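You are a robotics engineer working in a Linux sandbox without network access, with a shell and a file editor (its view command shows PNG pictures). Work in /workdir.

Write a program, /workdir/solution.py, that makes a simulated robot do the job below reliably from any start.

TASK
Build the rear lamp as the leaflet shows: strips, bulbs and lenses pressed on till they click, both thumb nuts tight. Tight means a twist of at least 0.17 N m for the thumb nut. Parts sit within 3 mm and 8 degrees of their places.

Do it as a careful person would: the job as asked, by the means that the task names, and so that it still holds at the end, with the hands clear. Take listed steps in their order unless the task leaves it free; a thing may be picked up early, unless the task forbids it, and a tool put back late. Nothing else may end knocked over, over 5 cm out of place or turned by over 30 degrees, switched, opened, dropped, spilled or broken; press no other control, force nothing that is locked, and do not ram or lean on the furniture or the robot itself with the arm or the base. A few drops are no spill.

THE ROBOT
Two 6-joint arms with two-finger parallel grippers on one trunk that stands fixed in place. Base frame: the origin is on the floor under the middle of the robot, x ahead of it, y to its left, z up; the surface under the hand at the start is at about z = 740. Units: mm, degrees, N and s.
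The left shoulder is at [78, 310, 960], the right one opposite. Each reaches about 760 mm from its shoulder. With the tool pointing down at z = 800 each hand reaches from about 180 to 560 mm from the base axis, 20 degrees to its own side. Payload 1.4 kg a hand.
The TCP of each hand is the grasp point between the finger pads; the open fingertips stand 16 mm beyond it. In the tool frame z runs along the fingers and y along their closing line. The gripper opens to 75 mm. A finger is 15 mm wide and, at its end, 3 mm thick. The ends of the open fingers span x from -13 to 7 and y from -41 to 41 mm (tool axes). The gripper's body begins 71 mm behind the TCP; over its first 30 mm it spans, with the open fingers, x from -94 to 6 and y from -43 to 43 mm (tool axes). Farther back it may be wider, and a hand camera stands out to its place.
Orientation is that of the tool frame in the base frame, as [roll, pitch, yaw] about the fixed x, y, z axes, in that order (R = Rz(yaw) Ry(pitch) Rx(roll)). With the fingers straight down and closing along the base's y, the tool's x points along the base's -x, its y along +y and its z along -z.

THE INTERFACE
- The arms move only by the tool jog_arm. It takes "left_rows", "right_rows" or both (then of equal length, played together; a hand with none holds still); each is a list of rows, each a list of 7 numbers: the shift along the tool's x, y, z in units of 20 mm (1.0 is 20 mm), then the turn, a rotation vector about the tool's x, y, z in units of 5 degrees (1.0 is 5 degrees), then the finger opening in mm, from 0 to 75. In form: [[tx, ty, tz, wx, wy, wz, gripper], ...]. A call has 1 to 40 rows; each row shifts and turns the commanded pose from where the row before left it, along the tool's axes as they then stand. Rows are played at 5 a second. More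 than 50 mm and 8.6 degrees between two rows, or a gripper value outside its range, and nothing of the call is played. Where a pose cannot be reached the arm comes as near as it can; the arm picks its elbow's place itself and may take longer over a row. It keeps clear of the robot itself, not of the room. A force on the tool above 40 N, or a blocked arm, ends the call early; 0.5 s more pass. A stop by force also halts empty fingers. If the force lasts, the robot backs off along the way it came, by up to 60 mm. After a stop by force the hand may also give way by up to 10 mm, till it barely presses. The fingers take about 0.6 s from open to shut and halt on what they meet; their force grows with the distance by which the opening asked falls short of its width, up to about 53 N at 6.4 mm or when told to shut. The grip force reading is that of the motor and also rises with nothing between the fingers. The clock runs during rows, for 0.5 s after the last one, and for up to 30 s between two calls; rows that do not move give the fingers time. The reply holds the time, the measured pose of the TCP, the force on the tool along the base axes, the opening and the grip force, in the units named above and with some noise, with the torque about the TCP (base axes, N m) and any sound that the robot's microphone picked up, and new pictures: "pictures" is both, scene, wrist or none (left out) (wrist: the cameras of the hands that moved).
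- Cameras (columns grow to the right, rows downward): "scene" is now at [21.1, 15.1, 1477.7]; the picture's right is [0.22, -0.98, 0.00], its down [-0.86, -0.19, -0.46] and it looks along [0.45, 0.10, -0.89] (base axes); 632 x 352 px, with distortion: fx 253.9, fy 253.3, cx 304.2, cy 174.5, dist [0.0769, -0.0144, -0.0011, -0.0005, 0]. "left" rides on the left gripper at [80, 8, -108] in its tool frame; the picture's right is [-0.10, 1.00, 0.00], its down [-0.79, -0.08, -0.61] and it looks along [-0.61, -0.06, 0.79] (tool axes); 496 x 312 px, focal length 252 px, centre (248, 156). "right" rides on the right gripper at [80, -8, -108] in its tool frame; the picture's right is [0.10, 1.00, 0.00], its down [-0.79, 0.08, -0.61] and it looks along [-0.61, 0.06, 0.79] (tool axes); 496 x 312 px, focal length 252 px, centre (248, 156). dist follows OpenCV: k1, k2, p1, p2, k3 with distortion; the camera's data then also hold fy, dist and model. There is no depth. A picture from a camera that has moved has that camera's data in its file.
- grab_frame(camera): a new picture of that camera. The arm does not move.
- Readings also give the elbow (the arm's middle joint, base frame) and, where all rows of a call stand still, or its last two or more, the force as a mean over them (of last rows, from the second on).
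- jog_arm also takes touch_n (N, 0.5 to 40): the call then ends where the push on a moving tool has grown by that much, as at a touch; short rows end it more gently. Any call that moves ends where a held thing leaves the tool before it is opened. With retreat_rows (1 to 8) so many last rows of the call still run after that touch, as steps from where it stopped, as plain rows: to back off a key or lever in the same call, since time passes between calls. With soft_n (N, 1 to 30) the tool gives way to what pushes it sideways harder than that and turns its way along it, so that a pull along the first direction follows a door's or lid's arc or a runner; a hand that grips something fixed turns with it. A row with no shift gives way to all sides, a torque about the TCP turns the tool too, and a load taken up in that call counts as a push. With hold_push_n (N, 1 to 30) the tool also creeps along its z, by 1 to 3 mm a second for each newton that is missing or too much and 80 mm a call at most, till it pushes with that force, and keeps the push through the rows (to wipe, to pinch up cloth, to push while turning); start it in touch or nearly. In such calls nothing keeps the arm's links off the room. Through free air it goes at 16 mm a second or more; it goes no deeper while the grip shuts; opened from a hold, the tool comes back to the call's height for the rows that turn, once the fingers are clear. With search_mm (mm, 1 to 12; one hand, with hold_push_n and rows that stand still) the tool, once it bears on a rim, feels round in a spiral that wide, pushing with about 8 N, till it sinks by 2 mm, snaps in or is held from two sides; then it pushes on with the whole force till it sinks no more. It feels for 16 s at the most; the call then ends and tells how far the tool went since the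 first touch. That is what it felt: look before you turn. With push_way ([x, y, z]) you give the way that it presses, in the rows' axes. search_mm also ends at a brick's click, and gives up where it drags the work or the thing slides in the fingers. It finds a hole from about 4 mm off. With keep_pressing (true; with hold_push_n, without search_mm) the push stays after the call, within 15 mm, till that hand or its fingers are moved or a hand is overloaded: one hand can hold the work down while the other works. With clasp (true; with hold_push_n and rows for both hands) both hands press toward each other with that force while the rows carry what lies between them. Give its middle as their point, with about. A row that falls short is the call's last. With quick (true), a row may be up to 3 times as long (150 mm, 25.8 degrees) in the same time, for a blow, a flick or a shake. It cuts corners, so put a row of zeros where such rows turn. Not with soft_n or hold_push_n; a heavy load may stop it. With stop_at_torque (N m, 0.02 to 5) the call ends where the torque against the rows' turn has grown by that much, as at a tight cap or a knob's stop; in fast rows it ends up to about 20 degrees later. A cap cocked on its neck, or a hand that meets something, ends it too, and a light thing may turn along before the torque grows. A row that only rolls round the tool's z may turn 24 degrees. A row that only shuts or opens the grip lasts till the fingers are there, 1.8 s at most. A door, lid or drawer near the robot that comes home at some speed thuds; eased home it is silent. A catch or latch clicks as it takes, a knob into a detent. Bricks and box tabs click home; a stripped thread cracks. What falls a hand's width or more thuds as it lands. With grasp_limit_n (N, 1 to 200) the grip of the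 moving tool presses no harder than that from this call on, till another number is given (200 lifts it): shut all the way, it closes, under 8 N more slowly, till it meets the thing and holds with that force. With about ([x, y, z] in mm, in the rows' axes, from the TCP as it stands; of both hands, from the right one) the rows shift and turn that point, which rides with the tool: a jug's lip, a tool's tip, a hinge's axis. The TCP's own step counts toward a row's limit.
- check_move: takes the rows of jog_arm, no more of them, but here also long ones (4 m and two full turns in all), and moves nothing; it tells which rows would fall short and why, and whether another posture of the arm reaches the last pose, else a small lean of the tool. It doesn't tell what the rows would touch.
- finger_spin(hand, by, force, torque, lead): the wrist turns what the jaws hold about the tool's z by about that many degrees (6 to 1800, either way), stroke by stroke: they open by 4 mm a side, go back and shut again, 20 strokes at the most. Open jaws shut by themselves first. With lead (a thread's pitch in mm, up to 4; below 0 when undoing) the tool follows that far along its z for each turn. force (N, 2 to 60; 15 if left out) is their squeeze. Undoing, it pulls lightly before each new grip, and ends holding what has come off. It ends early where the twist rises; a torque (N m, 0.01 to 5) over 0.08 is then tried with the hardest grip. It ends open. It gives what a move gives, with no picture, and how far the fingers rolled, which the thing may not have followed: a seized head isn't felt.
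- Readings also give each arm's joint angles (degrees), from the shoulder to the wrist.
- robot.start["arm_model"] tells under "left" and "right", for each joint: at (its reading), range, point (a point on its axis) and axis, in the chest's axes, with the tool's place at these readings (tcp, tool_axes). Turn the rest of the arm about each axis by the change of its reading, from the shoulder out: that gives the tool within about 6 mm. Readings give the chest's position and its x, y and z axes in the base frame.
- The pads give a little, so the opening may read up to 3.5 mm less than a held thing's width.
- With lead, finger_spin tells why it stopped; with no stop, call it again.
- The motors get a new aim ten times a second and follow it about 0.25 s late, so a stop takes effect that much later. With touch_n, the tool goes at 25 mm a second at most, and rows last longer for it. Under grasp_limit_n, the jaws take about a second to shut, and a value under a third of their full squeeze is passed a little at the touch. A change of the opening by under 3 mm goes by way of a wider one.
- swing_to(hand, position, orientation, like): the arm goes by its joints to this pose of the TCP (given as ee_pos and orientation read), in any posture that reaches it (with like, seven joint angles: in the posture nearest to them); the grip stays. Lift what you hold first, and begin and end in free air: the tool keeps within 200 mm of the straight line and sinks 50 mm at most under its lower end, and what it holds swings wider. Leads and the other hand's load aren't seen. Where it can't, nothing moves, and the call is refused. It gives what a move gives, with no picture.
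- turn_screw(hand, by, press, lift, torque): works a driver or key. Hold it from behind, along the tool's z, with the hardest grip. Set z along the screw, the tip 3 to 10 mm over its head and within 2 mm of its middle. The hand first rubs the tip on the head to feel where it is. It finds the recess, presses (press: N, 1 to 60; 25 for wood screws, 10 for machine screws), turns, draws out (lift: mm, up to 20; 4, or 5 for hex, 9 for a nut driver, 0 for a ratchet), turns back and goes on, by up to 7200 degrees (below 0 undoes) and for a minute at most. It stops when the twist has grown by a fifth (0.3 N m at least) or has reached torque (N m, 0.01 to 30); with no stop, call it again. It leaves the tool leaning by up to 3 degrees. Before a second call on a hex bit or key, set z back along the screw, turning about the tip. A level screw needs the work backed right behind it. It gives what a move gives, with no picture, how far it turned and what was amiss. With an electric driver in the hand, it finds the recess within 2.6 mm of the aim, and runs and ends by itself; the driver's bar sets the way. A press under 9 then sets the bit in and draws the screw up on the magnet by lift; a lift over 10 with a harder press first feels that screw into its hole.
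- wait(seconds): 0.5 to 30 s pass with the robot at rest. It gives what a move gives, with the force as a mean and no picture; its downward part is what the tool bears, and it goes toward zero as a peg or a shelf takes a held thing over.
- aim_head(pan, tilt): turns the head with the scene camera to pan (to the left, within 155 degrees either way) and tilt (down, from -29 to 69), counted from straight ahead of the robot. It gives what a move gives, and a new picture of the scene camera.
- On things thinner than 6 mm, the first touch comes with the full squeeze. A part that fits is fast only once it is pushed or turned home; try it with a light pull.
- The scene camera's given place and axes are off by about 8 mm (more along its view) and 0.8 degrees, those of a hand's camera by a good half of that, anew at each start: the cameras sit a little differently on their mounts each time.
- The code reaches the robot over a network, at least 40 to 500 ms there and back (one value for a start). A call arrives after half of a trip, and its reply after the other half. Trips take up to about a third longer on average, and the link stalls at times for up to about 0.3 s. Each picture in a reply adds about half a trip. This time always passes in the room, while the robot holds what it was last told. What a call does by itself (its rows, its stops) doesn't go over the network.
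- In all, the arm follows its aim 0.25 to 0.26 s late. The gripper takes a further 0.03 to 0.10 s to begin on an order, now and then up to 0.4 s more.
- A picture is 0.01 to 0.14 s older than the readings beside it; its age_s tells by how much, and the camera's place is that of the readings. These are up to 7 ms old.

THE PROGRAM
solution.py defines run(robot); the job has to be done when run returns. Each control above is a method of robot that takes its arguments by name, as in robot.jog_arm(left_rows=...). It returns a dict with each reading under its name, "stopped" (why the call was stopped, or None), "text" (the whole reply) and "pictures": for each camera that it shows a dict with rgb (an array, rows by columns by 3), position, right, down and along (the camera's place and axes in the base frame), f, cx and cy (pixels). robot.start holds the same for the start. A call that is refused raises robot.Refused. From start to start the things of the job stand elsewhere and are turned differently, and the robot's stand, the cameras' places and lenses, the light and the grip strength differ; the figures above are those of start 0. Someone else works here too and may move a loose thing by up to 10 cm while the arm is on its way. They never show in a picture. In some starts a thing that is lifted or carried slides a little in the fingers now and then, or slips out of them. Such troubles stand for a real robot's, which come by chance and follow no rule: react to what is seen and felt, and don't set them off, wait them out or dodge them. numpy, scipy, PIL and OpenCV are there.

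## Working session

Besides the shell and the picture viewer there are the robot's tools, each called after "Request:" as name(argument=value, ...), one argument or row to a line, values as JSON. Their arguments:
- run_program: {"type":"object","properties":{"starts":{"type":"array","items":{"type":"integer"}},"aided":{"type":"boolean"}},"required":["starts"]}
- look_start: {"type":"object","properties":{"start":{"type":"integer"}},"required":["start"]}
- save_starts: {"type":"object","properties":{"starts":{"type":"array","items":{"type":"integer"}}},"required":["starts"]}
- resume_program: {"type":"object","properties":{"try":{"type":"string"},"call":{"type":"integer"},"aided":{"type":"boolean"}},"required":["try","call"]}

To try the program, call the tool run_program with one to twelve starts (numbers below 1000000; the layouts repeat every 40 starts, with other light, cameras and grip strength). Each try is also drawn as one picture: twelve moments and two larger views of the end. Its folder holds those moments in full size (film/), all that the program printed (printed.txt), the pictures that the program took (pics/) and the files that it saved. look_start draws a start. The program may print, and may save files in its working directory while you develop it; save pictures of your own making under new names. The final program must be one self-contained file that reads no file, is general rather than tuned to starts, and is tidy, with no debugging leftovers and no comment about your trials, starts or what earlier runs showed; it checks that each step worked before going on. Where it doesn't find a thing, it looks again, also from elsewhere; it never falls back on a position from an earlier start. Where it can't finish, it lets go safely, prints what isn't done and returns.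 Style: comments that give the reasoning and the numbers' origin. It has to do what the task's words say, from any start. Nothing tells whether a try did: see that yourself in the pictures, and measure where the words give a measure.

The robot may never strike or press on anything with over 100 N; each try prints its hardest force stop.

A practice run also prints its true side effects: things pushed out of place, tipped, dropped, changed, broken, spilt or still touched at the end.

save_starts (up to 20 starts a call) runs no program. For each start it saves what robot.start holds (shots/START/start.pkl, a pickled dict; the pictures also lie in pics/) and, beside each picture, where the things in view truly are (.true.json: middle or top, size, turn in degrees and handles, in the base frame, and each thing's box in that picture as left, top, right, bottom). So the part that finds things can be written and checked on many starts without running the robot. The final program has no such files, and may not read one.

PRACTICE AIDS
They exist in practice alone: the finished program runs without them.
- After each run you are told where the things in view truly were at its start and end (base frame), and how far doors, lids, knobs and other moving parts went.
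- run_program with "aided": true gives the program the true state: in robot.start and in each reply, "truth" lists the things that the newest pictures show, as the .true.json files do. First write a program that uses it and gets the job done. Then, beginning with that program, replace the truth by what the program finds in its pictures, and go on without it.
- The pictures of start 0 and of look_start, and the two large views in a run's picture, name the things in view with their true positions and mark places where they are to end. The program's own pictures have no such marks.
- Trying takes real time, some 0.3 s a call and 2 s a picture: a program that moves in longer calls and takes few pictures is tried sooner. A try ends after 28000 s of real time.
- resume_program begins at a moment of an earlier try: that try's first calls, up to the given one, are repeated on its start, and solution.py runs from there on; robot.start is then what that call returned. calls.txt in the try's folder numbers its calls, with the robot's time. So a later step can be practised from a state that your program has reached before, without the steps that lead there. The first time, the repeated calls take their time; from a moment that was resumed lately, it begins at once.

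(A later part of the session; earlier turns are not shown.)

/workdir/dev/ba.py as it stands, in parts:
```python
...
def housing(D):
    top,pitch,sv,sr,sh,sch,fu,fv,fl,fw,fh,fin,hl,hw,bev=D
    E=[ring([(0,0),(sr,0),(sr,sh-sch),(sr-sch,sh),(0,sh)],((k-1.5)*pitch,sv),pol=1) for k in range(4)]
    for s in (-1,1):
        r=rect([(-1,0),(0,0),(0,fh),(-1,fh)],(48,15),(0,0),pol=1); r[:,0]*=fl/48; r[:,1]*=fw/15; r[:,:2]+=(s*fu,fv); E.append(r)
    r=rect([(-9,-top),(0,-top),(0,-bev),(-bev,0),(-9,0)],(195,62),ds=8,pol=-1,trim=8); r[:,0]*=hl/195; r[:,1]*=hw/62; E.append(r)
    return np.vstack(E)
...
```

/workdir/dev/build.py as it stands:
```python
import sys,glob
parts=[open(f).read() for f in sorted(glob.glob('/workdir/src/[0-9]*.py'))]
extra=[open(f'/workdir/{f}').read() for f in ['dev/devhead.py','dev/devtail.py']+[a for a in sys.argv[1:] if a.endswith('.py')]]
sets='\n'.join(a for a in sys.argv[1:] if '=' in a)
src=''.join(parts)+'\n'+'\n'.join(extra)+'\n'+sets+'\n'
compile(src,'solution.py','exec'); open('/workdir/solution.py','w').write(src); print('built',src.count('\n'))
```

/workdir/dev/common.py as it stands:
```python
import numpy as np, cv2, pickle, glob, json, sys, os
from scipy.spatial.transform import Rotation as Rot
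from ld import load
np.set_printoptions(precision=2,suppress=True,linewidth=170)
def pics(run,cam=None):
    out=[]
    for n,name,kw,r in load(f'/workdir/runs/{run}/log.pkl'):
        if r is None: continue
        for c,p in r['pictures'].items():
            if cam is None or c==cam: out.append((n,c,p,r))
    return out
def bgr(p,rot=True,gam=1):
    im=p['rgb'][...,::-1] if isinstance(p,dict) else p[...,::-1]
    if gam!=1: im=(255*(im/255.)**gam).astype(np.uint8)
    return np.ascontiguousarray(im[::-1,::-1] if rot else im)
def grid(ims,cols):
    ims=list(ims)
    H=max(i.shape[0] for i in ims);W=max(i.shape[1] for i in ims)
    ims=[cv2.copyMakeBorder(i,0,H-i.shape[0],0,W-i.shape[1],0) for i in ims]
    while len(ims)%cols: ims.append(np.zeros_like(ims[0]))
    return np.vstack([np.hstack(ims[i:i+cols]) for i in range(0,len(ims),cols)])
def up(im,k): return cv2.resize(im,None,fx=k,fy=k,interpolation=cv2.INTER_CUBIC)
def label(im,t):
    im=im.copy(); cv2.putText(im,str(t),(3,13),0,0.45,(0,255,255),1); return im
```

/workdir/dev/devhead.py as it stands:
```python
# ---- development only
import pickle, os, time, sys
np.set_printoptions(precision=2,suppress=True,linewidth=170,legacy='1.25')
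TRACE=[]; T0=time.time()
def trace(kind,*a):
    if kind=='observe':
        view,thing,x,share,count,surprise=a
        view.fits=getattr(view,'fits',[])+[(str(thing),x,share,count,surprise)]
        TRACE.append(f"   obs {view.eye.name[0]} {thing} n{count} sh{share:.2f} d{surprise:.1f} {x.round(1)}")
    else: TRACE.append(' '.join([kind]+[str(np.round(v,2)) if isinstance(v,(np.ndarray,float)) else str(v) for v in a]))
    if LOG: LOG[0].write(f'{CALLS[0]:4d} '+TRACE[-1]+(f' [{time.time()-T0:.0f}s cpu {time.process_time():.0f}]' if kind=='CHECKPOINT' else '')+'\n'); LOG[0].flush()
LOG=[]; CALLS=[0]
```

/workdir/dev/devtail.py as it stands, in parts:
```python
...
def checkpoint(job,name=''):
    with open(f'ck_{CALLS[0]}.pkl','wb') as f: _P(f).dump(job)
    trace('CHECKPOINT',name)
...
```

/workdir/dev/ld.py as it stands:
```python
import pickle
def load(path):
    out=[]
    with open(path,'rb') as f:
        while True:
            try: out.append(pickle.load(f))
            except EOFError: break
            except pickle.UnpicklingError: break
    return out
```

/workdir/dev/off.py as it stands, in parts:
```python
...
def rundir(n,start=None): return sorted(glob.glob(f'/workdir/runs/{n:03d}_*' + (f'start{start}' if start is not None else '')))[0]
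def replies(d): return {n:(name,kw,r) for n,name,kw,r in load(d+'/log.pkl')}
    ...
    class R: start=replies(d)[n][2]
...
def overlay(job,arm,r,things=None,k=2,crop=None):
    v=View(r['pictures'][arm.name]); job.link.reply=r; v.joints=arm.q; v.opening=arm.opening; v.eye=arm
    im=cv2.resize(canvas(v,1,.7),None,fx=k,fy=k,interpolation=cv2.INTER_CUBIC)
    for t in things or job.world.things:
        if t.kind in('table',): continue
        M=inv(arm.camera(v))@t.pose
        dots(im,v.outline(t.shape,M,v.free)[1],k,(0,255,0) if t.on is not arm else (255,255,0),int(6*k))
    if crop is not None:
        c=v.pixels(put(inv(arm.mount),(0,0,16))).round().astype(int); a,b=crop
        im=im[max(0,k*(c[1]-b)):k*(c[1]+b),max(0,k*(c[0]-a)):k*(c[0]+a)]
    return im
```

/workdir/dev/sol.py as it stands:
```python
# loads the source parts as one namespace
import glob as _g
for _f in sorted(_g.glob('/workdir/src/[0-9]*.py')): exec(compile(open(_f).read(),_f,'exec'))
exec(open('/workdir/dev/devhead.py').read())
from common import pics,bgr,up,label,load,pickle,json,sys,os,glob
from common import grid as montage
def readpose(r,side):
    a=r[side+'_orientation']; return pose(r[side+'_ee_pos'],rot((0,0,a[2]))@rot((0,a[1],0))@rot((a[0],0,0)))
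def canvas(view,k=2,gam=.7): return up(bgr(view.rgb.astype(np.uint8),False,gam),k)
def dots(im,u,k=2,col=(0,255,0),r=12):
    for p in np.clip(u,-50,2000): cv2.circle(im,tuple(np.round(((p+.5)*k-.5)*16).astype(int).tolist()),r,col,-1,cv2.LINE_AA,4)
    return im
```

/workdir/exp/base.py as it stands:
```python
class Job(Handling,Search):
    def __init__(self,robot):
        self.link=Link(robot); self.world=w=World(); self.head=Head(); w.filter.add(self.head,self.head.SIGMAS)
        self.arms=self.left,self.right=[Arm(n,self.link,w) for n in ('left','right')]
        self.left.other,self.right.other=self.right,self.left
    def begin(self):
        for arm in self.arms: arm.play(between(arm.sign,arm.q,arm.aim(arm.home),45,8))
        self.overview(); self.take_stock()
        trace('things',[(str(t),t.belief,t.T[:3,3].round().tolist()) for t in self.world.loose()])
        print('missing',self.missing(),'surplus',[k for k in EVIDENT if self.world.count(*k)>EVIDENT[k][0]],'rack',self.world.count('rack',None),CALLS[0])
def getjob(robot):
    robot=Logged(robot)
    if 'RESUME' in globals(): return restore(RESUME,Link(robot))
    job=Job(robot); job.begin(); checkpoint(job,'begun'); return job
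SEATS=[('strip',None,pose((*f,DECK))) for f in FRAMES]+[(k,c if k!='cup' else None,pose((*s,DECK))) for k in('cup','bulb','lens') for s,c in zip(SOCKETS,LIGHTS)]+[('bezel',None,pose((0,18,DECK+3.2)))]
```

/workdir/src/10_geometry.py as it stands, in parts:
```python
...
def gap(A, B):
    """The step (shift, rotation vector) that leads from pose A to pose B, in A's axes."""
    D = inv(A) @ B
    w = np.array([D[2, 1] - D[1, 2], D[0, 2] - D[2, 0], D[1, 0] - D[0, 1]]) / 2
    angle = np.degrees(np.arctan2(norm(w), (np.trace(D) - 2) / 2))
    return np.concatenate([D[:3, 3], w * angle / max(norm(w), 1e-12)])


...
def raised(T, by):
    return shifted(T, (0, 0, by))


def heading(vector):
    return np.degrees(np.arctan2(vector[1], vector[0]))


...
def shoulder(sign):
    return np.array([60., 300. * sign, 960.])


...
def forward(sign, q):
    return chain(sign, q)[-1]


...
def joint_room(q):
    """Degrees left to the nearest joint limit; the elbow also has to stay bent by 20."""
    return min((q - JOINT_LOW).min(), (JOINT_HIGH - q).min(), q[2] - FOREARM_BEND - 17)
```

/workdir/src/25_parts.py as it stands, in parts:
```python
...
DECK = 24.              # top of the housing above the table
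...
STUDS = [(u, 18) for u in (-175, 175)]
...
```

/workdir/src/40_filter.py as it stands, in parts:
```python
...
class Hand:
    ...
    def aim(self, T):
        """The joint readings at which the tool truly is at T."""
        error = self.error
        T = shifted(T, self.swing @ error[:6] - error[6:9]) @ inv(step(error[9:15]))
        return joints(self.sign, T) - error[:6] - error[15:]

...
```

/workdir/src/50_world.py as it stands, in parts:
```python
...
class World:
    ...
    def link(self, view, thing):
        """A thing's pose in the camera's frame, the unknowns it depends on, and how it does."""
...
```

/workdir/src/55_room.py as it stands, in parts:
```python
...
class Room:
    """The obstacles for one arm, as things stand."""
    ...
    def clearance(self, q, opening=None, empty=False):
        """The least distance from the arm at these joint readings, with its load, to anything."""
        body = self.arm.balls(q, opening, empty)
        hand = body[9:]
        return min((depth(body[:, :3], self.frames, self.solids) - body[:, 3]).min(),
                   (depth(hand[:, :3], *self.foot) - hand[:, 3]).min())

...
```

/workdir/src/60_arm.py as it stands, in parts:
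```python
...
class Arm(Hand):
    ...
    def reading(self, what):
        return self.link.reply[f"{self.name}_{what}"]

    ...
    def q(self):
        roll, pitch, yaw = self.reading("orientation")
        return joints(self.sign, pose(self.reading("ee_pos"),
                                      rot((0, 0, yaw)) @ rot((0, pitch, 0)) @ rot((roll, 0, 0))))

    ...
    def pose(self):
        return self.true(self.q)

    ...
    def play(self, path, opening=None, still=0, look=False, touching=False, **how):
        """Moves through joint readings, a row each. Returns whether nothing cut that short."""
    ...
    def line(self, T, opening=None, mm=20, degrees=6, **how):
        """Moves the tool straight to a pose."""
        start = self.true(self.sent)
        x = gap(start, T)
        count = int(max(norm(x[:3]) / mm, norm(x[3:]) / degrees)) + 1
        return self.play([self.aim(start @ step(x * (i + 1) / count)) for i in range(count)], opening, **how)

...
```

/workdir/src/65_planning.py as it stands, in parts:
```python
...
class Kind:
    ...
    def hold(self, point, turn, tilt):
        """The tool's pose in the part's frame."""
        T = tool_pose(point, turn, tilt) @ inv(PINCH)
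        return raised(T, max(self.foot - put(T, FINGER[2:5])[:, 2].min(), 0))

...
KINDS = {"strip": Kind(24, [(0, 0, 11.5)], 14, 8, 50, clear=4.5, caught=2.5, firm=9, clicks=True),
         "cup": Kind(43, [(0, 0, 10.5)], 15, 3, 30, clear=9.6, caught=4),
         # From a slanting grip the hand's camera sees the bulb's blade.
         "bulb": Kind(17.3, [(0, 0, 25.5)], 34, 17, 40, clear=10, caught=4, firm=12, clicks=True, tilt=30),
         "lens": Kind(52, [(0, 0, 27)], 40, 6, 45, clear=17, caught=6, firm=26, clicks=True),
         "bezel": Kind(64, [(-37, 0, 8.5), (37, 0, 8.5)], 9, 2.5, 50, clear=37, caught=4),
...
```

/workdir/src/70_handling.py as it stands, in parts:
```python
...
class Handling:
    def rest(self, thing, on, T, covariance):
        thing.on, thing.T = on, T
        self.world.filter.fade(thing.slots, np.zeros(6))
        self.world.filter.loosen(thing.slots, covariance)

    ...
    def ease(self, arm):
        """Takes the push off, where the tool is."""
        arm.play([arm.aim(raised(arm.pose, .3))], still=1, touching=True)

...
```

```bash
cd /workdir && cat > dev/t42.py <<'E'
from off import *
d=rundir(25); R=replies(d)
for n in (327,329): print(R[n][2]['text'].replace('\n',' | ')[-700:],'\n'); print([k for k in R[n][2]])
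ims=[]
for n in (319,324,326,328,330):
    im=bgr(R[n][2]['pictures']['left']['rgb'],False,.7); ims.append(label(up(im[60:260,130:400],2),str(n)))
cv2.imwrite('v/a.png',montage(ims,3))
E
OMP_NUM_THREADS=1 PYTHONPATH=dev python dev/t42.py
```

```text
Traceback (most recent call last):
  File "/workdir/dev/t42.py", line 1, in <module>
    from off import *
  File "/workdir/dev/off.py", line 3, in <module>
    exec(compile(open('/workdir/solution.py').read(),'/workdir/solution.py','exec'))
    ~~~~^^^^^^^^^^^^^^^^^^^^^^^^^^^^^^^^^^^^^^^^^^^^^^^^^^^^^^^^^^^^^^^^^^^^^^^^^^^^
  File "/workdir/solution.py", line 5, in <module>
    import cv2
ModuleNotFoundError: No module named 'cv2'
```

View /workdir/v/a.png

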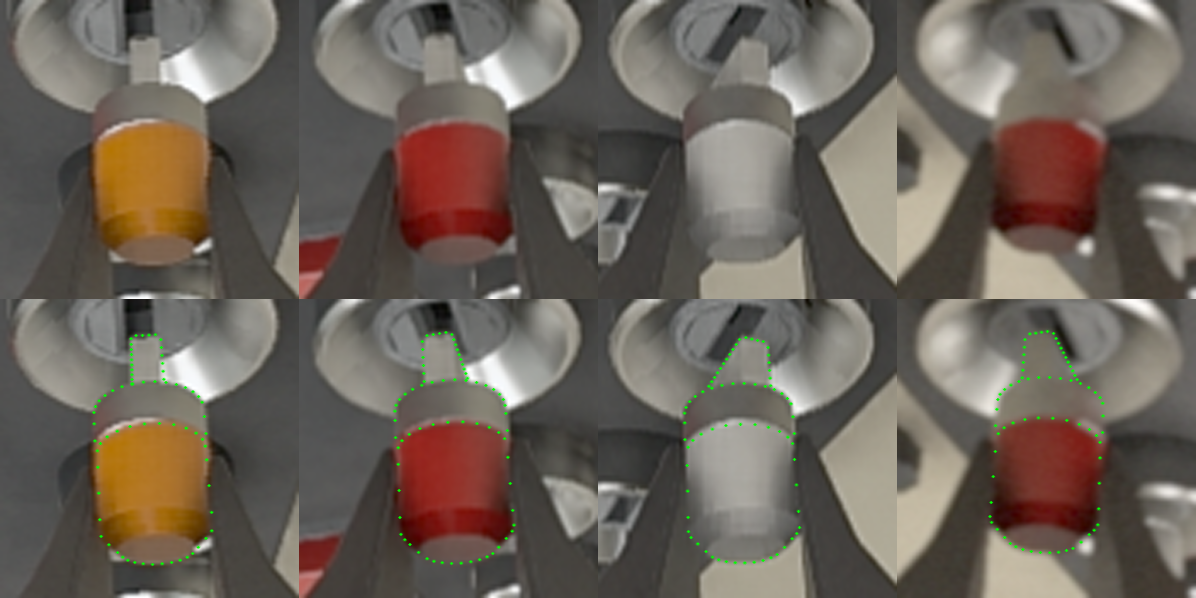

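```bash
cd /workdir && OMP_NUM_THREADS=1 python dev/t42.py
```

```text
2] | left_wrist_torque: [0.0, 0.02, -0.01] | left_opening: 56.0 | left_grip_force: 0.1 | left_joint angles: [4.9, 30.5, 0.0, 112.7, 27.0, 94.7, -93.7] | left_elbow: [213.0, 287.0, 1188.2] | right_ee_pos: [289.6, -297.0, 997.9] | right_orientation: [178.7, 9.2, 179.3] | right_force: [0.6, 0.6, 0.0] | right_mean force: [-0.15, 0.11, -0.12] | right_wrist_torque: [-0.02, 0.0, -0.02] | right_opening: 25.6 | right_grip_force: 0.1 | right_joint angles: [-0.2, -8.0, 0.0, 107.1, 71.7, 88.8, 0.4] | right_elbow: [43.1, -299.9, 1220.9] | chest position: [-0.2, 0.0, 960.0] | chest axes: [[1.0, 0.0, 0.0], [0.0, 1.0, 0.0], [0.0, 0.0, 1.0]] | head pan, tilt: [16.9, 62.1] | fingers rolled: 360.0 | strokes: 8 

['stopped', 'text', 't', 'left_ee_pos', 'left_orientation', 'left_force', 'left_mean force', 'left_wrist_torque', 'left_opening', 'left_grip_force', 'left_joint angles', 'left_elbow', 'right_ee_pos', 'right_orientation', 'right_force', 'right_mean force', 'right_wrist_torque', 'right_opening', 'right_grip_force', 'right_joint angles', 'right_elbow', 'chest position', 'chest axes', 'head pan, tilt', 'fingers rolled', 'strokes', 'truth', 'pictures']
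eft_grip_force: 0.1 | left_joint angles: [0.3, 33.5, 0.0, 97.7, 39.1, 93.5, -21.7] | left_elbow: [225.9, 299.1, 1179.8] | right_ee_pos: [289.6, -296.9, 997.9] | right_orientation: [178.7, 9.2, 179.3] | right_force: [-0.5, 0.2, -0.8] | right_wrist_torque: [-0.02, 0.0, 0.0] | right_opening: 25.6 | right_grip_force: 0.1 | right_joint angles: [-0.2, -8.0, 0.0, 107.1, 71.8, 88.8, 0.5] | right_elbow: [43.1, -299.9, 1220.9] | chest position: [-0.2, 0.0, 960.0] | chest axes: [[1.0, 0.0, 0.0], [0.0, 1.0, 0.0], [0.0, 0.0, 1.0]] | head pan, tilt: [16.9, 62.1] | stopped: the force on the tool changed by as much as was asked; the commanded pose is now the measured one | fingers rolled: 285.0 | strokes: 3 

['stopped', 'text', 't', 'left_ee_pos', 'left_orientation', 'left_force', 'left_wrist_torque', 'left_opening', 'left_grip_force', 'left_joint angles', 'left_elbow', 'right_ee_pos', 'right_orientation', 'right_force', 'right_wrist_torque', 'right_opening', 'right_grip_force', 'right_joint angles', 'right_elbow', 'chest position', 'chest axes', 'head pan, tilt', 'fingers rolled', 'strokes', 'truth', 'pictures']
```

View /workdir/v/a.png

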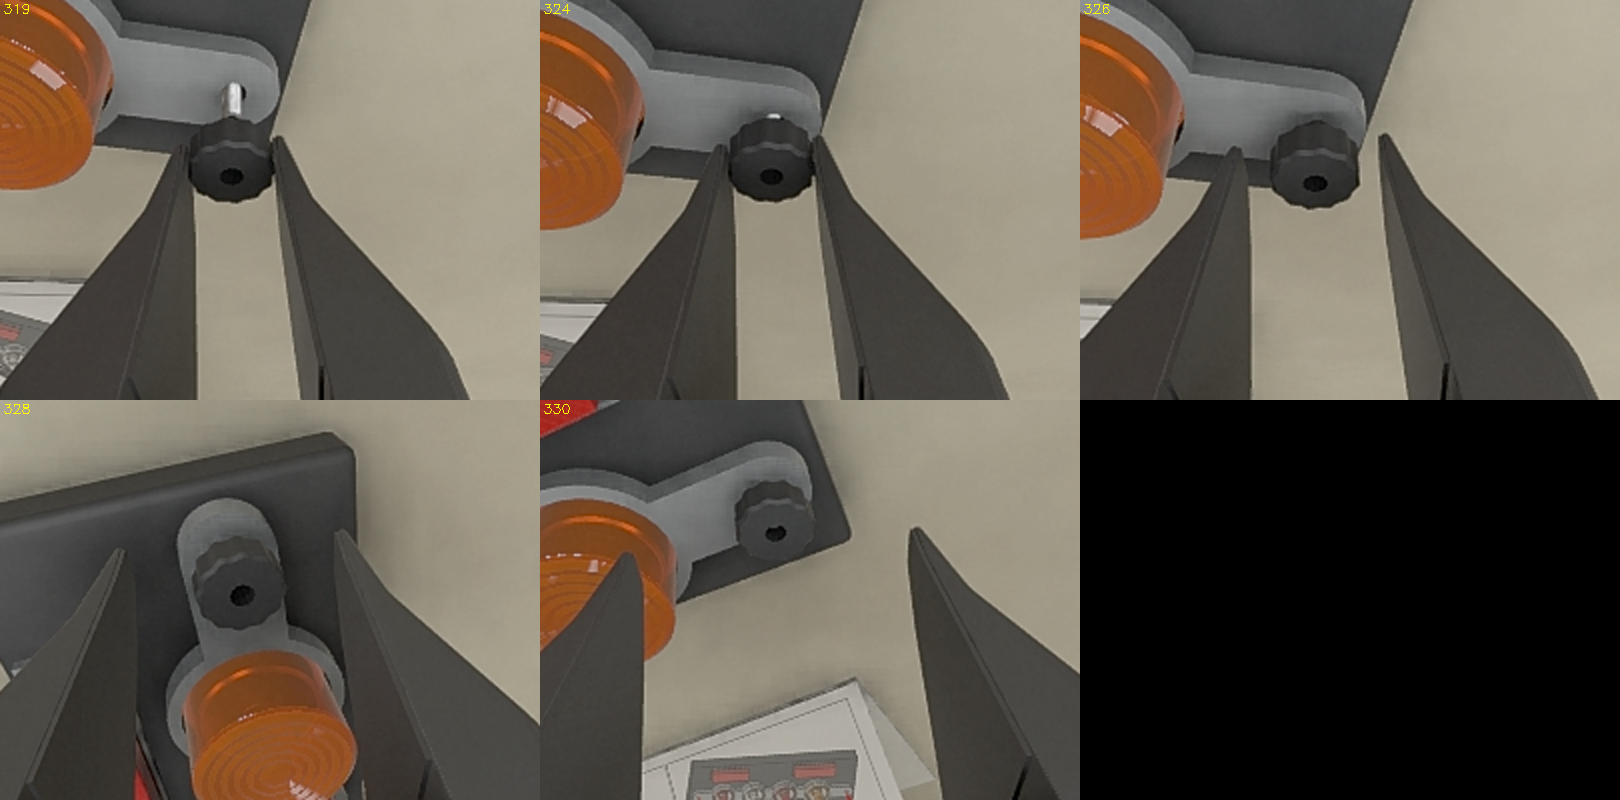

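```bash
cd /workdir && cat > exp/e11.py <<'E'
def nuts(job):
    return [(t['yaw'],t['foot_top_z'][0]) for t in job.link.reply.get('truth') or [] if 'nut' in t['name'] and t['centre'][2]>760]
def run(robot):
    job=getjob(robot); w=job.world; arm=job.left; kind=KINDS['nut']; part=arm.held
    seat=pose((*STUDS[0],DECK+11.8)); T=w.housing.T@seat
    job.ease(arm); arm.play([],31,still=3); arm.held=None; job.rest(part,w.housing,raised(seat,6),np.eye(6))
    az=heading(T[:3,3]-shoulder(1))-heading(T[:3,0])
    poses=[T@kind.hold((0,0,11.5),az+t,0) for t in np.arange(100,-101,-8)]
    path=[arm.aim(P) for P in poses]
    room=Room(w,arm,[part]); trace('room',np.array([joint_room(q) for q in path]),np.array([room.clearance(q,31) for q in path]))
    arm.line(T@kind.hold((0,0,11.5),az,0)); arm.play(path[12::-1])
    for i in range(16):
        arm.play([],0,still=2,grasp_limit_n=15)
        ok=arm.play(path[1:],touching=True,stop_at_torque=.08,look=True)
        trace('STROKE',i,ok,nuts(job),gap(poses[-1],arm.pose),arm.reading('wrist_torque'))
        if not ok: break
        arm.play([],31,still=2,touching=True); arm.play(path[-2::-1])
        checkpoint(job,'stroke')
    checkpoint(job,'stopped')
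    k=int(np.argmin([abs(q[5]-arm.q[5]) for q in path]))
    arm.play([],31,still=3,touching=True)
    if k: arm.play(path[k-1::-1],look=True)
    trace('NUT',nuts(job)); checkpoint(job,'back')
    arm.play([],0,still=3,grasp_limit_n=50)
    for t in range(100,20,-3):
        P=T@kind.hold((0,0,11.5),az+t,0)
        arm.play([arm.aim(P)],still=3,look=True,touching=True)
        trace('TWIST',t,nuts(job),gap(P,arm.pose),arm.reading('wrist_torque'))
        if 'heard' in job.link.reply['text']: break
E
python dev/build.py exp/base.py exp/e11.py "RESUME='/workdir/runs/025_start0/ck_324.pkl'"
```

```text
built 1832
```

Request:
resume_program(
  try="025_start0",
  call=324,
  aided=true,
)

```text
start 0: the program ran to its end; ended at 841 s after 67 calls; force stops 0; side effects: rl nut0 is still touched; picture: runs/026_start0/film.png
truly, at the start (base frame, mm): lamp housing middle [435.0, 150.0, 764.0], turned -90.0 degrees; reflector cup middle [550.0, 251.0, 747.0], turned -39.0 degrees; reflector cup middle [522.0, 471.0, 747.0], turned 138.0 degrees; reflector cup middle [577.0, -154.0, 747.0], turned -86.0 degrees; reflector cup middle [578.0, 25.0, 747.0], turned 146.0 degrees; bezel middle [299.0, 129.0, 744.0], turned 91.0 degrees; orange bulb middle [336.0, -102.0, 757.0], turned 132.0 degrees; orange lens middle [431.0, 419.0, 760.0], turned -159.0 degrees; red bulb middle [556.0, -266.0, 757.0], turned -157.0 degrees; red lens middle [618.0, 500.0, 760.0], turned -163.0 degrees; white bulb middle [375.0, -73.0, 757.0], turned 111.0 degrees; clear lens middle [252.0, 453.0, 760.0], turned 125.0 degrees; red bulb middle [379.0, -198.0, 757.0], turned -54.0 degrees; red lens middle [463.0, 556.0, 760.0], turned 178.0 degrees; thumb nut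 middle [533.0, 118.0, 747.0], turned 91.0 degrees; reflex strip middle [357.0, 574.0, 747.0], turned 152.0 degrees
truly, at the end (base frame, mm): lamp housing middle [439.0, 152.0, 765.0], turned -91.0 degrees; reflector cup middle [456.0, 115.0, 772.0], turned -55.0 degrees; bezel middle [457.0, 152.0, 772.0], turned 89.0 degrees; orange lens middle [460.0, 262.0, 784.0], turned -177.0 degrees; red lens middle [458.0, 188.0, 784.0], turned 150.0 degrees; white bulb middle [457.0, 114.0, 781.0], turned 90.0 degrees; clear lens middle [457.0, 114.0, 784.0], turned 71.0 degrees; red lens middle [455.0, 40.0, 784.0], turned 105.0 degrees; thumb nut middle [462.0, 326.0, 783.0], turned 88.0 degrees; reflex strip middle [401.0, 253.0, 771.0], turned 88.0 degrees; thumb nut middle [249.0, -111.0, 747.0], turned 52.0 degrees; reflex strip middle [396.0, 53.0, 771.0], turned 88.0 degrees; leaflet middle [742.0, 118.0, 873.0], turned -84.0 degrees
```

```bash
cd /workdir && d=$(ls -d runs/026*) && grep "STROKE\|TWIST\|NUT\|room\|stopped\|heard" $d/trace.txt | cut -c1-330
```

```text
 326 room [29.27 37.25 41.4  40.51 39.64 38.82 38.05 37.35 36.75 36.25 35.87 35.62 35.51 35.53 35.7  35.99 36.42 36.96 37.6  38.33 39.13 39.98 40.86 35.3  27.41 19.41] [4.99 5.03 5.13 5.   4.99 4.99 4.99 4.99 4.99 4.99 4.99 4.99 4.99 4.99 4.99 4.99 4.99 4.99 4.99 4.99 4.99 4.99 4.99 5.01 5.14 5.01]
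 330 STROKE 0 True [(-76.0, 781.0)] [ 0.67  0.31 -0.38 -0.08  0.21 -0.25] [0.0, -0.02, 0.05]
 334 STROKE 1 True [(84.0, 781.0)] [ 1.04  0.05  0.21 -0.19  0.3  -0.25] [-0.03, 0.04, 0.06]
 338 STROKE 2 True [(-116.0, 780.0)] [ 0.69  0.71 -0.27 -0.19  0.3  -0.55] [0.05, 0.19, 0.03]
 342 STROKE 3 True [(47.0, 780.0)] [ 0.81 -0.11  0.01 -0.18  0.1  -0.35] [0.08, -0.09, 0.05]
 346 STROKE 4 True [(-154.0, 779.0)] [ 1.1  -0.14 -0.69 -0.29  0.29 -0.45] [0.04, -0.01, 0.05]
 350 STROKE 5 True [(7.0, 779.0)] [ 1.11 -0.05  0.31 -0.18  0.2  -0.55] [-0.03, -0.09, 0.07]
 354 STROKE 6 True [(172.0, 778.0)] [ 1.03  0.15  0.22 -0.21  0.5  -0.45] [0.01, -0.01, 0.04]
 358 STROKE 7 True [(-28.0, 778.0)] [ 0.49 -0.09 -0.48 -0.3   0.49 -0.55] [-0.03, -0.11, 0.04]
 362 STROKE 8 True [(134.0, 777.0)] [ 1.58 -0.41 -0.19 -0.29  0.29 -0.45] [0.07, -0.11, 0.0]
 366 STROKE 9 True [(-65.0, 776.0)] [ 1.19 -0.07 -0.16 -0.12  0.7  -0.65] [0.02, 0.13, 0.04]
 370 jog_arm l 26 {'stop_at_torque': 0.08} t=805.2 p=[455.6, 326.5, 797.5] F=[-4.2, 1.5, 0.7] Mz=-0.16 o=23.2 g=14.5 stopped in row 22 (left hand): the torque grew by the amount asked; the commanded pose is now the measured one
 370 STROKE 10 False [(127.0, 776.0)] [  2.11  -1.53  -0.44   0.02   0.81 -32.15] [-0.05, -0.01, -0.16]
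 370 CHECKPOINT stopped [327s cpu 1]
 372 NUT [(127.0, 776.0)]
 374 TWIST 100 [(127.0, 776.0)] [ 1.71  0.31  0.26 -0.19 -0.02 -0.45] [-0.03, 0.04, -0.04]
 375 TWIST 97 [(125.0, 776.0)] [ 1.12  0.27  0.08 -0.09  0.26 -1.24] [-0.05, 0.28, -0.01]
 376 TWIST 94 [(122.0, 776.0)] [ 1.51 -0.41  0.16 -0.16  0.21 -1.14] [0.02, -0.13, 0.08]
 377 TWIST 91 [(119.0, 776.0)] [ 1.28 -0.56  0.23 -0.24  0.26 -1.04] [0.14, -0.29, 0.15]
 378 TWIST 88 [(117.0, 776.0)] [ 1.71 -0.55  0.06 -0.13  0.34 -1.64] [0.01, 0.29, 0.1]
 379 TWIST 85 [(115.0, 776.0)] [ 1.87 -0.57  0.13 -0.21  0.29 -1.64] [-0.08, 0.19, 0.14]
 380 TWIST 82 [(112.0, 776.0)] [ 1.91 -0.79  0.05  0.01  0.27 -1.84] [-0.14, 0.2, 0.16]
 381 TWIST 79 [(110.0, 776.0)] [ 2.67 -0.91 -0.09 -0.07  0.23 -2.04] [-0.13, 0.18, 0.23]
 382 TWIST 76 [(108.0, 776.0)] [ 2.13 -1.37 -0.   -0.17  0.38 -2.04] [-0.11, 0.18, 0.2]
 383 TWIST 73 [(106.0, 776.0)] [ 2.34 -1.95 -0.08  0.05  0.25 -2.34] [-0.08, 0.2, 0.23]
 384 TWIST 70 [(104.0, 776.0)] [ 2.02 -2.71 -0.04  0.15  0.32 -2.54] [-0.08, 0.17, 0.26]
 385 TWIST 67 [(101.0, 776.0)] [ 1.2  -2.87  0.05  0.05  0.47 -2.64] [-0.05, 0.22, 0.24]
 386 TWIST 64 [(100.0, 776.0)] [ 1.07 -3.33 -0.23  0.25  0.44 -2.84] [-0.06, 0.07, 0.32]
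 387 TWIST 61 [(97.0, 776.0)] [ 0.85 -4.42 -0.16  0.27  0.3  -2.74] [-0.03, 0.05, 0.34]
 388 TWIST 58 [(95.0, 776.0)] [ 0.89 -4.54 -0.05  0.39 -0.03 -3.14] [0.13, 0.38, 0.3]
 389 TWIST 55 [(93.0, 776.0)] [ 0.22 -4.6  -0.21  0.48  0.03 -3.64] [-0.01, 0.19, 0.39]
 390 TWIST 52 [(90.0, 776.0)] [ 0.1  -5.82 -0.44  0.48 -0.01 -3.64] [-0.04, 0.15, 0.4]
 391 jog_arm l 4  t=841.3 p=[455.2, 320.6, 796.7] F=[0.86, -0.88, 0.09] Mz=0.55 o=22.2 g=53.3 heard: pop
 391 TWIST 49 [(88.0, 776.0)] [-0.73 -5.95 -0.18  0.47  0.15 -3.84] [0.12, 0.07, 0.55]
```

```bash
cd /workdir && cat > dev/t42.py <<'E'
from off import *
d=rundir(26); R=replies(d)
for n in list(range(366,392)):
    r=R[n][2]
    tr={t['name']:t for t in r.get('truth') or []} if r['pictures'] else {}
    h=tr.get('lamp housing'); 
    q=r['left_joint angles']
    F=np.array(r.get('left_mean force',r['left_force'])); M=np.array(r['left_wrist_torque'])
    job_q=[q[0],q[1],q[3],q[4],q[5],q[6]]
    T=forward(1,job_q); Ft=T[:3,:3].T@F; Mt=T[:3,:3].T@M
    print(n,h and (h['centre'],h['yaw'],h.get('tilt'),h['foot_top_z']),[(t['centre'],t['yaw'],t['tilt']) for t in r.get('truth') or [] if 'nut' in t['name'] and h][:1],Ft.round(1),Mt.round(2),'t6',round(Mt[2]+.044*Ft[1],2),q[6])
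for n in (390,391): print([(t['name'],t['centre'],t.get('tilt')) for t in R[n][2]['truth']])
ims=[]
for n in (374,385,390,391):
    im=bgr(R[n][2]['pictures']['left']['rgb'],False,.7); ims.append(label(im,str(n)))
cv2.imwrite('v/a.png',montage(ims,2))
E
OMP_NUM_THREADS=1 python dev/t42.py
```

```text
366 ([435.0, 151.0, 764.0], -90.0, 0, [740.0, 789.0]) [([453.0, 326.0, 784.0], -65.0, 0)] [ 0.3  1.3 -0.1] [ 0.13 -0.01 -0.04] t6 0.02 -97.8
367 None [] [0.5 2.  0.7] [ 0.01  0.03 -0.04] t6 0.05 -98.1
368 None [] [ 0.3 -3.9  2. ] [ 0.   -0.07  0.05] t6 -0.12 89.0
369 None [] [ 0.3 -1.3 -0.3] [-0.12 -0.01 -0.02] t6 -0.08 89.0
370 ([435.0, 151.0, 764.0], -90.0, 0, [740.0, 789.0]) [([453.0, 326.0, 783.0], 127.0, 0)] [ 2.9 -3.4 -0.6] [ 0.   -0.05  0.16] t6 0.01 -67.1
371 None [] [ 1.5 -2.2 -0.3] [-0.    0.    0.04] t6 -0.06 -66.8
372 ([435.0, 151.0, 764.0], -90.0, 0, [740.0, 789.0]) [([453.0, 326.0, 783.0], 127.0, 0)] [ 1.  -1.   0.8] [0.02 0.   0.02] t6 -0.02 89.5
373 None [] [0.1 2.1 0.5] [-0.29  0.11  0.04] t6 0.14 89.4
374 ([435.0, 151.0, 764.0], -90.0, 0, [740.0, 789.0]) [([453.0, 326.0, 783.0], 127.0, 0)] [0.1 2.1 0.2] [-0.04  0.02  0.04] t6 0.13 89.4
375 ([435.0, 151.0, 764.0], -90.0, 0, [740.0, 789.0]) [([453.0, 326.0, 783.0], 125.0, 0)] [ 0.9 -1.3 -0.1] [-0.28  0.02  0.01] t6 -0.05 87.0
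376 ([435.0, 151.0, 764.0], -90.0, 0, [740.0, 789.0]) [([454.0, 326.0, 783.0], 122.0, 0)] [0.9 3.8 0.1] [ 0.13 -0.01 -0.08] t6 0.09 84.0
377 ([435.0, 151.0, 764.0], -90.0, 0, [740.0, 789.0]) [([454.0, 326.0, 783.0], 119.0, 0)] [1.5 4.2 0.2] [ 0.29 -0.14 -0.15] t6 0.03 80.9
378 ([436.0, 151.0, 764.0], -90.0, 0, [740.0, 789.0]) [([454.0, 326.0, 783.0], 117.0, 0)] [ 0.9  0.5 -0. ] [-0.29  0.   -0.1 ] t6 -0.08 78.6
379 ([436.0, 151.0, 764.0], -90.0, 0, [740.0, 789.0]) [([454.0, 326.0, 783.0], 115.0, 0)] [1.5 3.1 0.1] [-0.18  0.1  -0.14] t6 -0.0 75.7
380 ([436.0, 151.0, 765.0], -90.0, 0, [740.0, 789.0]) [([454.0, 326.0, 783.0], 112.0, 0)] [ 1.   0.3 -0.3] [-0.18  0.17 -0.16] t6 -0.15 72.9
381 ([436.0, 152.0, 765.0], -90.0, 0, [740.0, 789.0]) [([454.0, 326.0, 784.0], 110.0, 0)] [ 0.2 -0.2  0. ] [-0.15  0.17 -0.23] t6 -0.24 70.3
382 ([436.0, 152.0, 765.0], -90.0, 0, [740.0, 789.0]) [([454.0, 327.0, 783.0], 108.0, 0)] [1.8 1.9 0.4] [-0.15  0.15 -0.2 ] t6 -0.11 67.3
383 ([436.0, 152.0, 765.0], -90.0, 0, [740.0, 789.0]) [([455.0, 326.0, 783.0], 106.0, 0)] [1.9 2.2 0.1] [-0.17  0.14 -0.23] t6 -0.13 64.7
384 ([437.0, 152.0, 765.0], -90.0, 0, [740.0, 789.0]) [([456.0, 327.0, 783.0], 104.0, 0)] [ 1.6  0.6 -0.1] [-0.13  0.14 -0.26] t6 -0.23 62.1
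385 ([437.0, 152.0, 765.0], -91.0, 0, [740.0, 789.0]) [([457.0, 327.0, 783.0], 101.0, 0)] [2.2 2.1 0.1] [-0.18  0.13 -0.24] t6 -0.15 59.2
386 ([437.0, 152.0, 765.0], -91.0, 0, [740.0, 789.0]) [([458.0, 327.0, 784.0], 100.0, 0)] [ 3.1  2.6 -0.4] [-0.04  0.09 -0.32] t6 -0.21 56.5
387 ([438.0, 152.0, 765.0], -91.0, 0, [740.0, 789.0]) [([459.0, 326.0, 784.0], 97.0, 0)] [2.7 1.9 0.2] [-0.03  0.05 -0.34] t6 -0.26 53.8
388 ([438.0, 152.0, 765.0], -91.0, 0, [740.0, 789.0]) [([459.0, 326.0, 783.0], 95.0, 0)] [ 1.9  1.5 -0. ] [-0.39  0.09 -0.3 ] t6 -0.23 51.5
389 ([438.0, 152.0, 764.0], -91.0, 0, [740.0, 789.0]) [([459.0, 327.0, 783.0], 93.0, 0)] [-1.4 -3.3  0.1] [-0.15  0.12 -0.39] t6 -0.54 48.9
390 ([439.0, 152.0, 765.0], -91.0, 0, [740.0, 789.0]) [([461.0, 326.0, 784.0], 90.0, 0)] [ 1.9  1.  -0.1] [-0.1   0.12 -0.4 ] t6 -0.35 46.2
391 ([439.0, 152.0, 764.0], -91.0, 0, [740.0, 789.0]) [([462.0, 326.0, 783.0], 88.0, 0)] [ 0.1 -1.2 -0.1] [-0.13 -0.04 -0.55] t6 -0.61 43.6
[('lamp housing', [439.0, 152.0, 765.0], 0), ('reflector cup', [456.0, 115.0, 772.0], 0), ('bezel', [457.0, 152.0, 772.0], 0), ('orange lens', [459.0, 262.0, 784.0], 0), ('red lens', [458.0, 188.0, 784.0], 0), ('white bulb', [456.0, 114.0, 781.0], 0), ('clear lens', [456.0, 114.0, 784.0], 0), ('red lens', [455.0, 40.0, 784.0], 0), ('thumb nut', [461.0, 326.0, 784.0], 0), ('reflex strip', [400.0, 253.0, 771.0], 0), ('thumb nut', [249.0, -111.0, 747.0], 0), ('reflex strip', [396.0, 53.0, 771.0], 0), ('leaflet', [742.0, 118.0, 873.0], 0)]
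[('lamp housing', [439.0, 152.0, 764.0], 0), ('reflector cup', [456.0, 115.0, 771.0], 0), ('bezel', [457.0, 152.0, 772.0], 0), ('orange lens', [460.0, 262.0, 784.0], 0), ('red lens', [458.0, 188.0, 784.0], 0), ('white bulb', [457.0, 114.0, 781.0], 0), ('clear lens', [457.0, 114.0, 784.0], 0), ('red lens', [455.0, 40.0, 784.0], 0), ('thumb nut', [462.0, 326.0, 783.0], 0), ('reflex strip', [401.0, 253.0, 771.0], 0), ('thumb nut', [249.0, -111.0, 747.0], 0), ('reflex strip', [396.0, 53.0, 771.0], 0), ('leaflet', [742.0, 118.0, 873.0], 0)]
```

View /workdir/v/a.png

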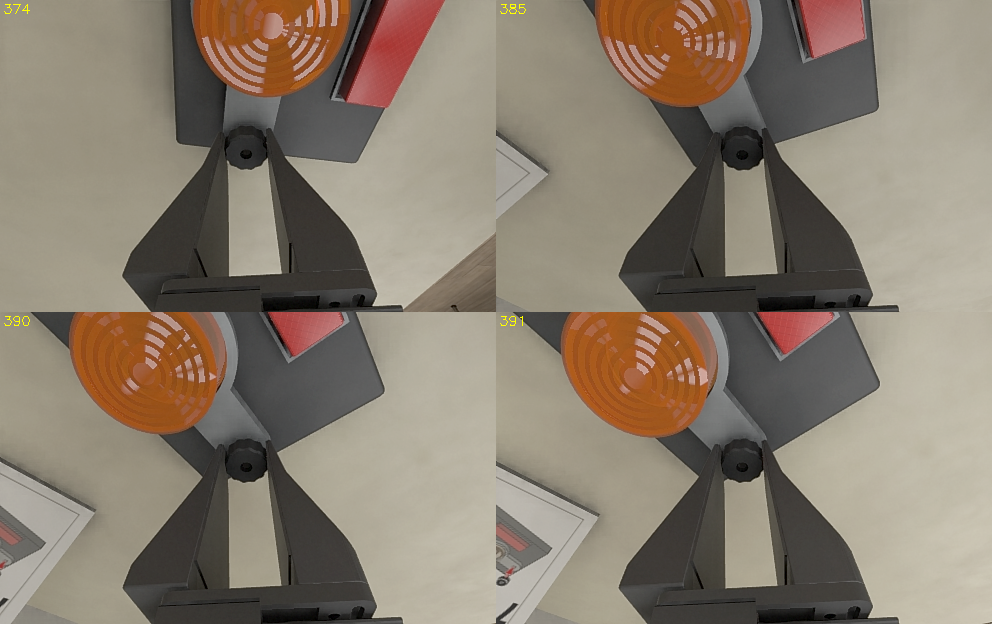

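```bash
cd /workdir && cat dev/reach.py; grep -l "things(" dev/t*.py; cat dev/t36.py dev/t37.py | head -70; cat dev/common.py
```

```text
import json,glob,numpy as np
np.set_printoptions(precision=0,suppress=True,linewidth=170)
B=np.array([[60,300],[60,-300.]])
def things(k):
    out={}
    for f in glob.glob(f'/workdir/shots/{k}/pics/*.true.json'):
        for t in json.load(open(f))['things']: out[(t['name'],round(t['centre'][0]),round(t['centre'][1]))]=t
    return list(out.values())
if __name__=='__main__':
  for k in range(40):
    T=things(k); H=[t for t in T if t['name']=='lamp housing'][0]; a=np.radians(H['yaw']); R=np.array([[np.cos(a),-np.sin(a)],[np.sin(a),np.cos(a)]])
    S=np.array([[u,17.6] for u in (-175,-111,-37,37,111,175)])@R.T+H['centre'][:2]
    S=S[np.argsort(-S[:,1])]
    d=np.linalg.norm(S[:,None]-B,axis=2)
    far=sorted([(int(np.linalg.norm(np.array(t['centre'][:2])-B,axis=1).min()),t['name'].split()[-1]) for t in T if t is not H])
    print(k,len(T),'L',d[:,0],'R',d[2:,1],[f'{n}{x}' for x,n in far if x>530 or x<190])
dev/t1.py
dev/t32.py
from common import *
rows=pickle.load(open('/tmp/rows.pkl','rb'))
keys=sorted({r['key'] for r in rows},key=str); ims=[]
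for key in keys:
    im=np.full((230,300,3),255,np.uint8)
    for g in (.25,.5,.75,1): cv2.line(im,(int(g*280),0),(int(g*280),230),(220,220,220)); cv2.line(im,(0,int(220-g*200)),(300,int(220-g*200)),(220,220,220))
    for r in rows:
        if r['key']!=key or r['vis']<.6: continue
        ok=r['same']<(20 if r['side']=='scene' else 9)
        other=r['near'][0]<30
        col=((255,0,0) if r['side']=='scene' else (0,160,0)) if ok else (0,165,255) if other else (0,0,255)
        cv2.circle(im,(int(r['s']*280),int(220-r['share']*200)),2,col,-1 if r['side']!='scene' else 1)
    cv2.putText(im,str(key),(3,228),0,.45,(0,0,0),1); cv2.rectangle(im,(0,0),(299,229),(0,0,0)); ims.append(im)
cv2.imwrite('../v/a.png',grid(ims,4))
from sol import *
rows=pickle.load(open('/tmp/rows.pkl','rb'))
import collections
by=collections.defaultdict(list)
for r in rows: by[r['st'],r['side'],r['n']].append(r)
RAD={'bulb':9,'lens':28,'cup':22,'nut':11,'strip':14,'bezel':30,'rack':20}
def dist(a,b):
    fr=a['T'][None].repeat(len(SHAPES[a['key']].solids),0); so=np.array(SHAPES[a['key']].solids); so[:,7]=-1e3
    return depth(b['T'][None,:3,3]+(0,0,3),fr,so).min()-RAD[b['key'][0]]
acc=[]
for k,R in by.items():
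    A=[]
    for r in sorted(R,key=lambda r:-(r['s']+r['share']+(.3 if r['key'][0]!='bulb' else 0))):
        if r['vis']<.7 or r['s']+r['share']<1.15: continue
        if all(dist(a,r)>0 or (a['key'][0]=='rack' and r['key'][0]=='bulb') for a in A): A.append(r)
    acc+=A
P={}
def crop(r):
    st=r['st']
    if st not in P: P.clear(); P[st]={(n,c):p for n,c,p,_ in pics(f'006_start{st}')}
    p=P[st].get((r['n'],r['side'])) or [p for (n,c),p in P[st].items() if c=='scene'][1]
    v=View(p); M=inv(r['cam'])@r['T']; c=v.pixels(put(M,(0,0,15))); h=int(max(14,50*v.focal[0]/M[2,3]))
    im=cv2.getRectSubPix(bgr(p,False,.8),(2*h,2*h),tuple(map(float,c))); k=100/(2*h); im=cv2.resize(im,(100,100),interpolation=cv2.INTER_CUBIC)
    dots(im,v.outline(SHAPES[r['key']],M,v.free)[1][::3]-c+h-.5,k,r=8)
    cv2.putText(im,f"{r['key'][0][:3]}{(r['key'][1] or '')[:1]} {r['s']:.1f} {r['share']:.1f}",(1,10),0,.35,(255,255,0),1); return im
if __name__=='__main__':
    bad=[r for r in acc if r['same']>25 and r['key'][0] not in('nut','strip','rack')]
    print(len(acc),len(bad),collections.Counter(r['key'] for r in bad))
    bad=sorted(sorted(bad,key=lambda r:-r['s']-r['share'])[:72],key=lambda r:r['st'])
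    cv2.imwrite('../v/a.png',montage([crop(r) for r in bad],12))
import numpy as np, cv2, pickle, glob, json, sys, os
from scipy.spatial.transform import Rotation as Rot
from ld import load
np.set_printoptions(precision=2,suppress=True,linewidth=170)
def pics(run,cam=None):
    out=[]
    for n,name,kw,r in load(f'/workdir/runs/{run}/log.pkl'):
        if r is None: continue
        for c,p in r['pictures'].items():
            if cam is None or c==cam: out.append((n,c,p,r))
    return out
def bgr(p,rot=True,gam=1):
    im=p['rgb'][...,::-1] if isinstance(p,dict) else p[...,::-1]
    if gam!=1: im=(255*(im/255.)**gam).astype(np.uint8)
    return np.ascontiguousarray(im[::-1,::-1] if rot else im)
def grid(ims,cols):
    ims=list(ims)
    H=max(i.shape[0] for i in ims);W=max(i.shape[1] for i in ims)
    ims=[cv2.copyMakeBorder(i,0,H-i.shape[0],0,W-i.shape[1],0) for i in ims]
    while len(ims)%cols: ims.append(np.zeros_like(ims[0]))
    return np.vstack([np.hstack(ims[i:i+cols]) for i in range(0,len(ims),cols)])
def up(im,k): return cv2.resize(im,None,fx=k,fy=k,interpolation=cv2.INTER_CUBIC)
def label(im,t):
    im=im.copy(); cv2.putText(im,str(t),(3,13),0,0.45,(0,255,255),1); return im
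```

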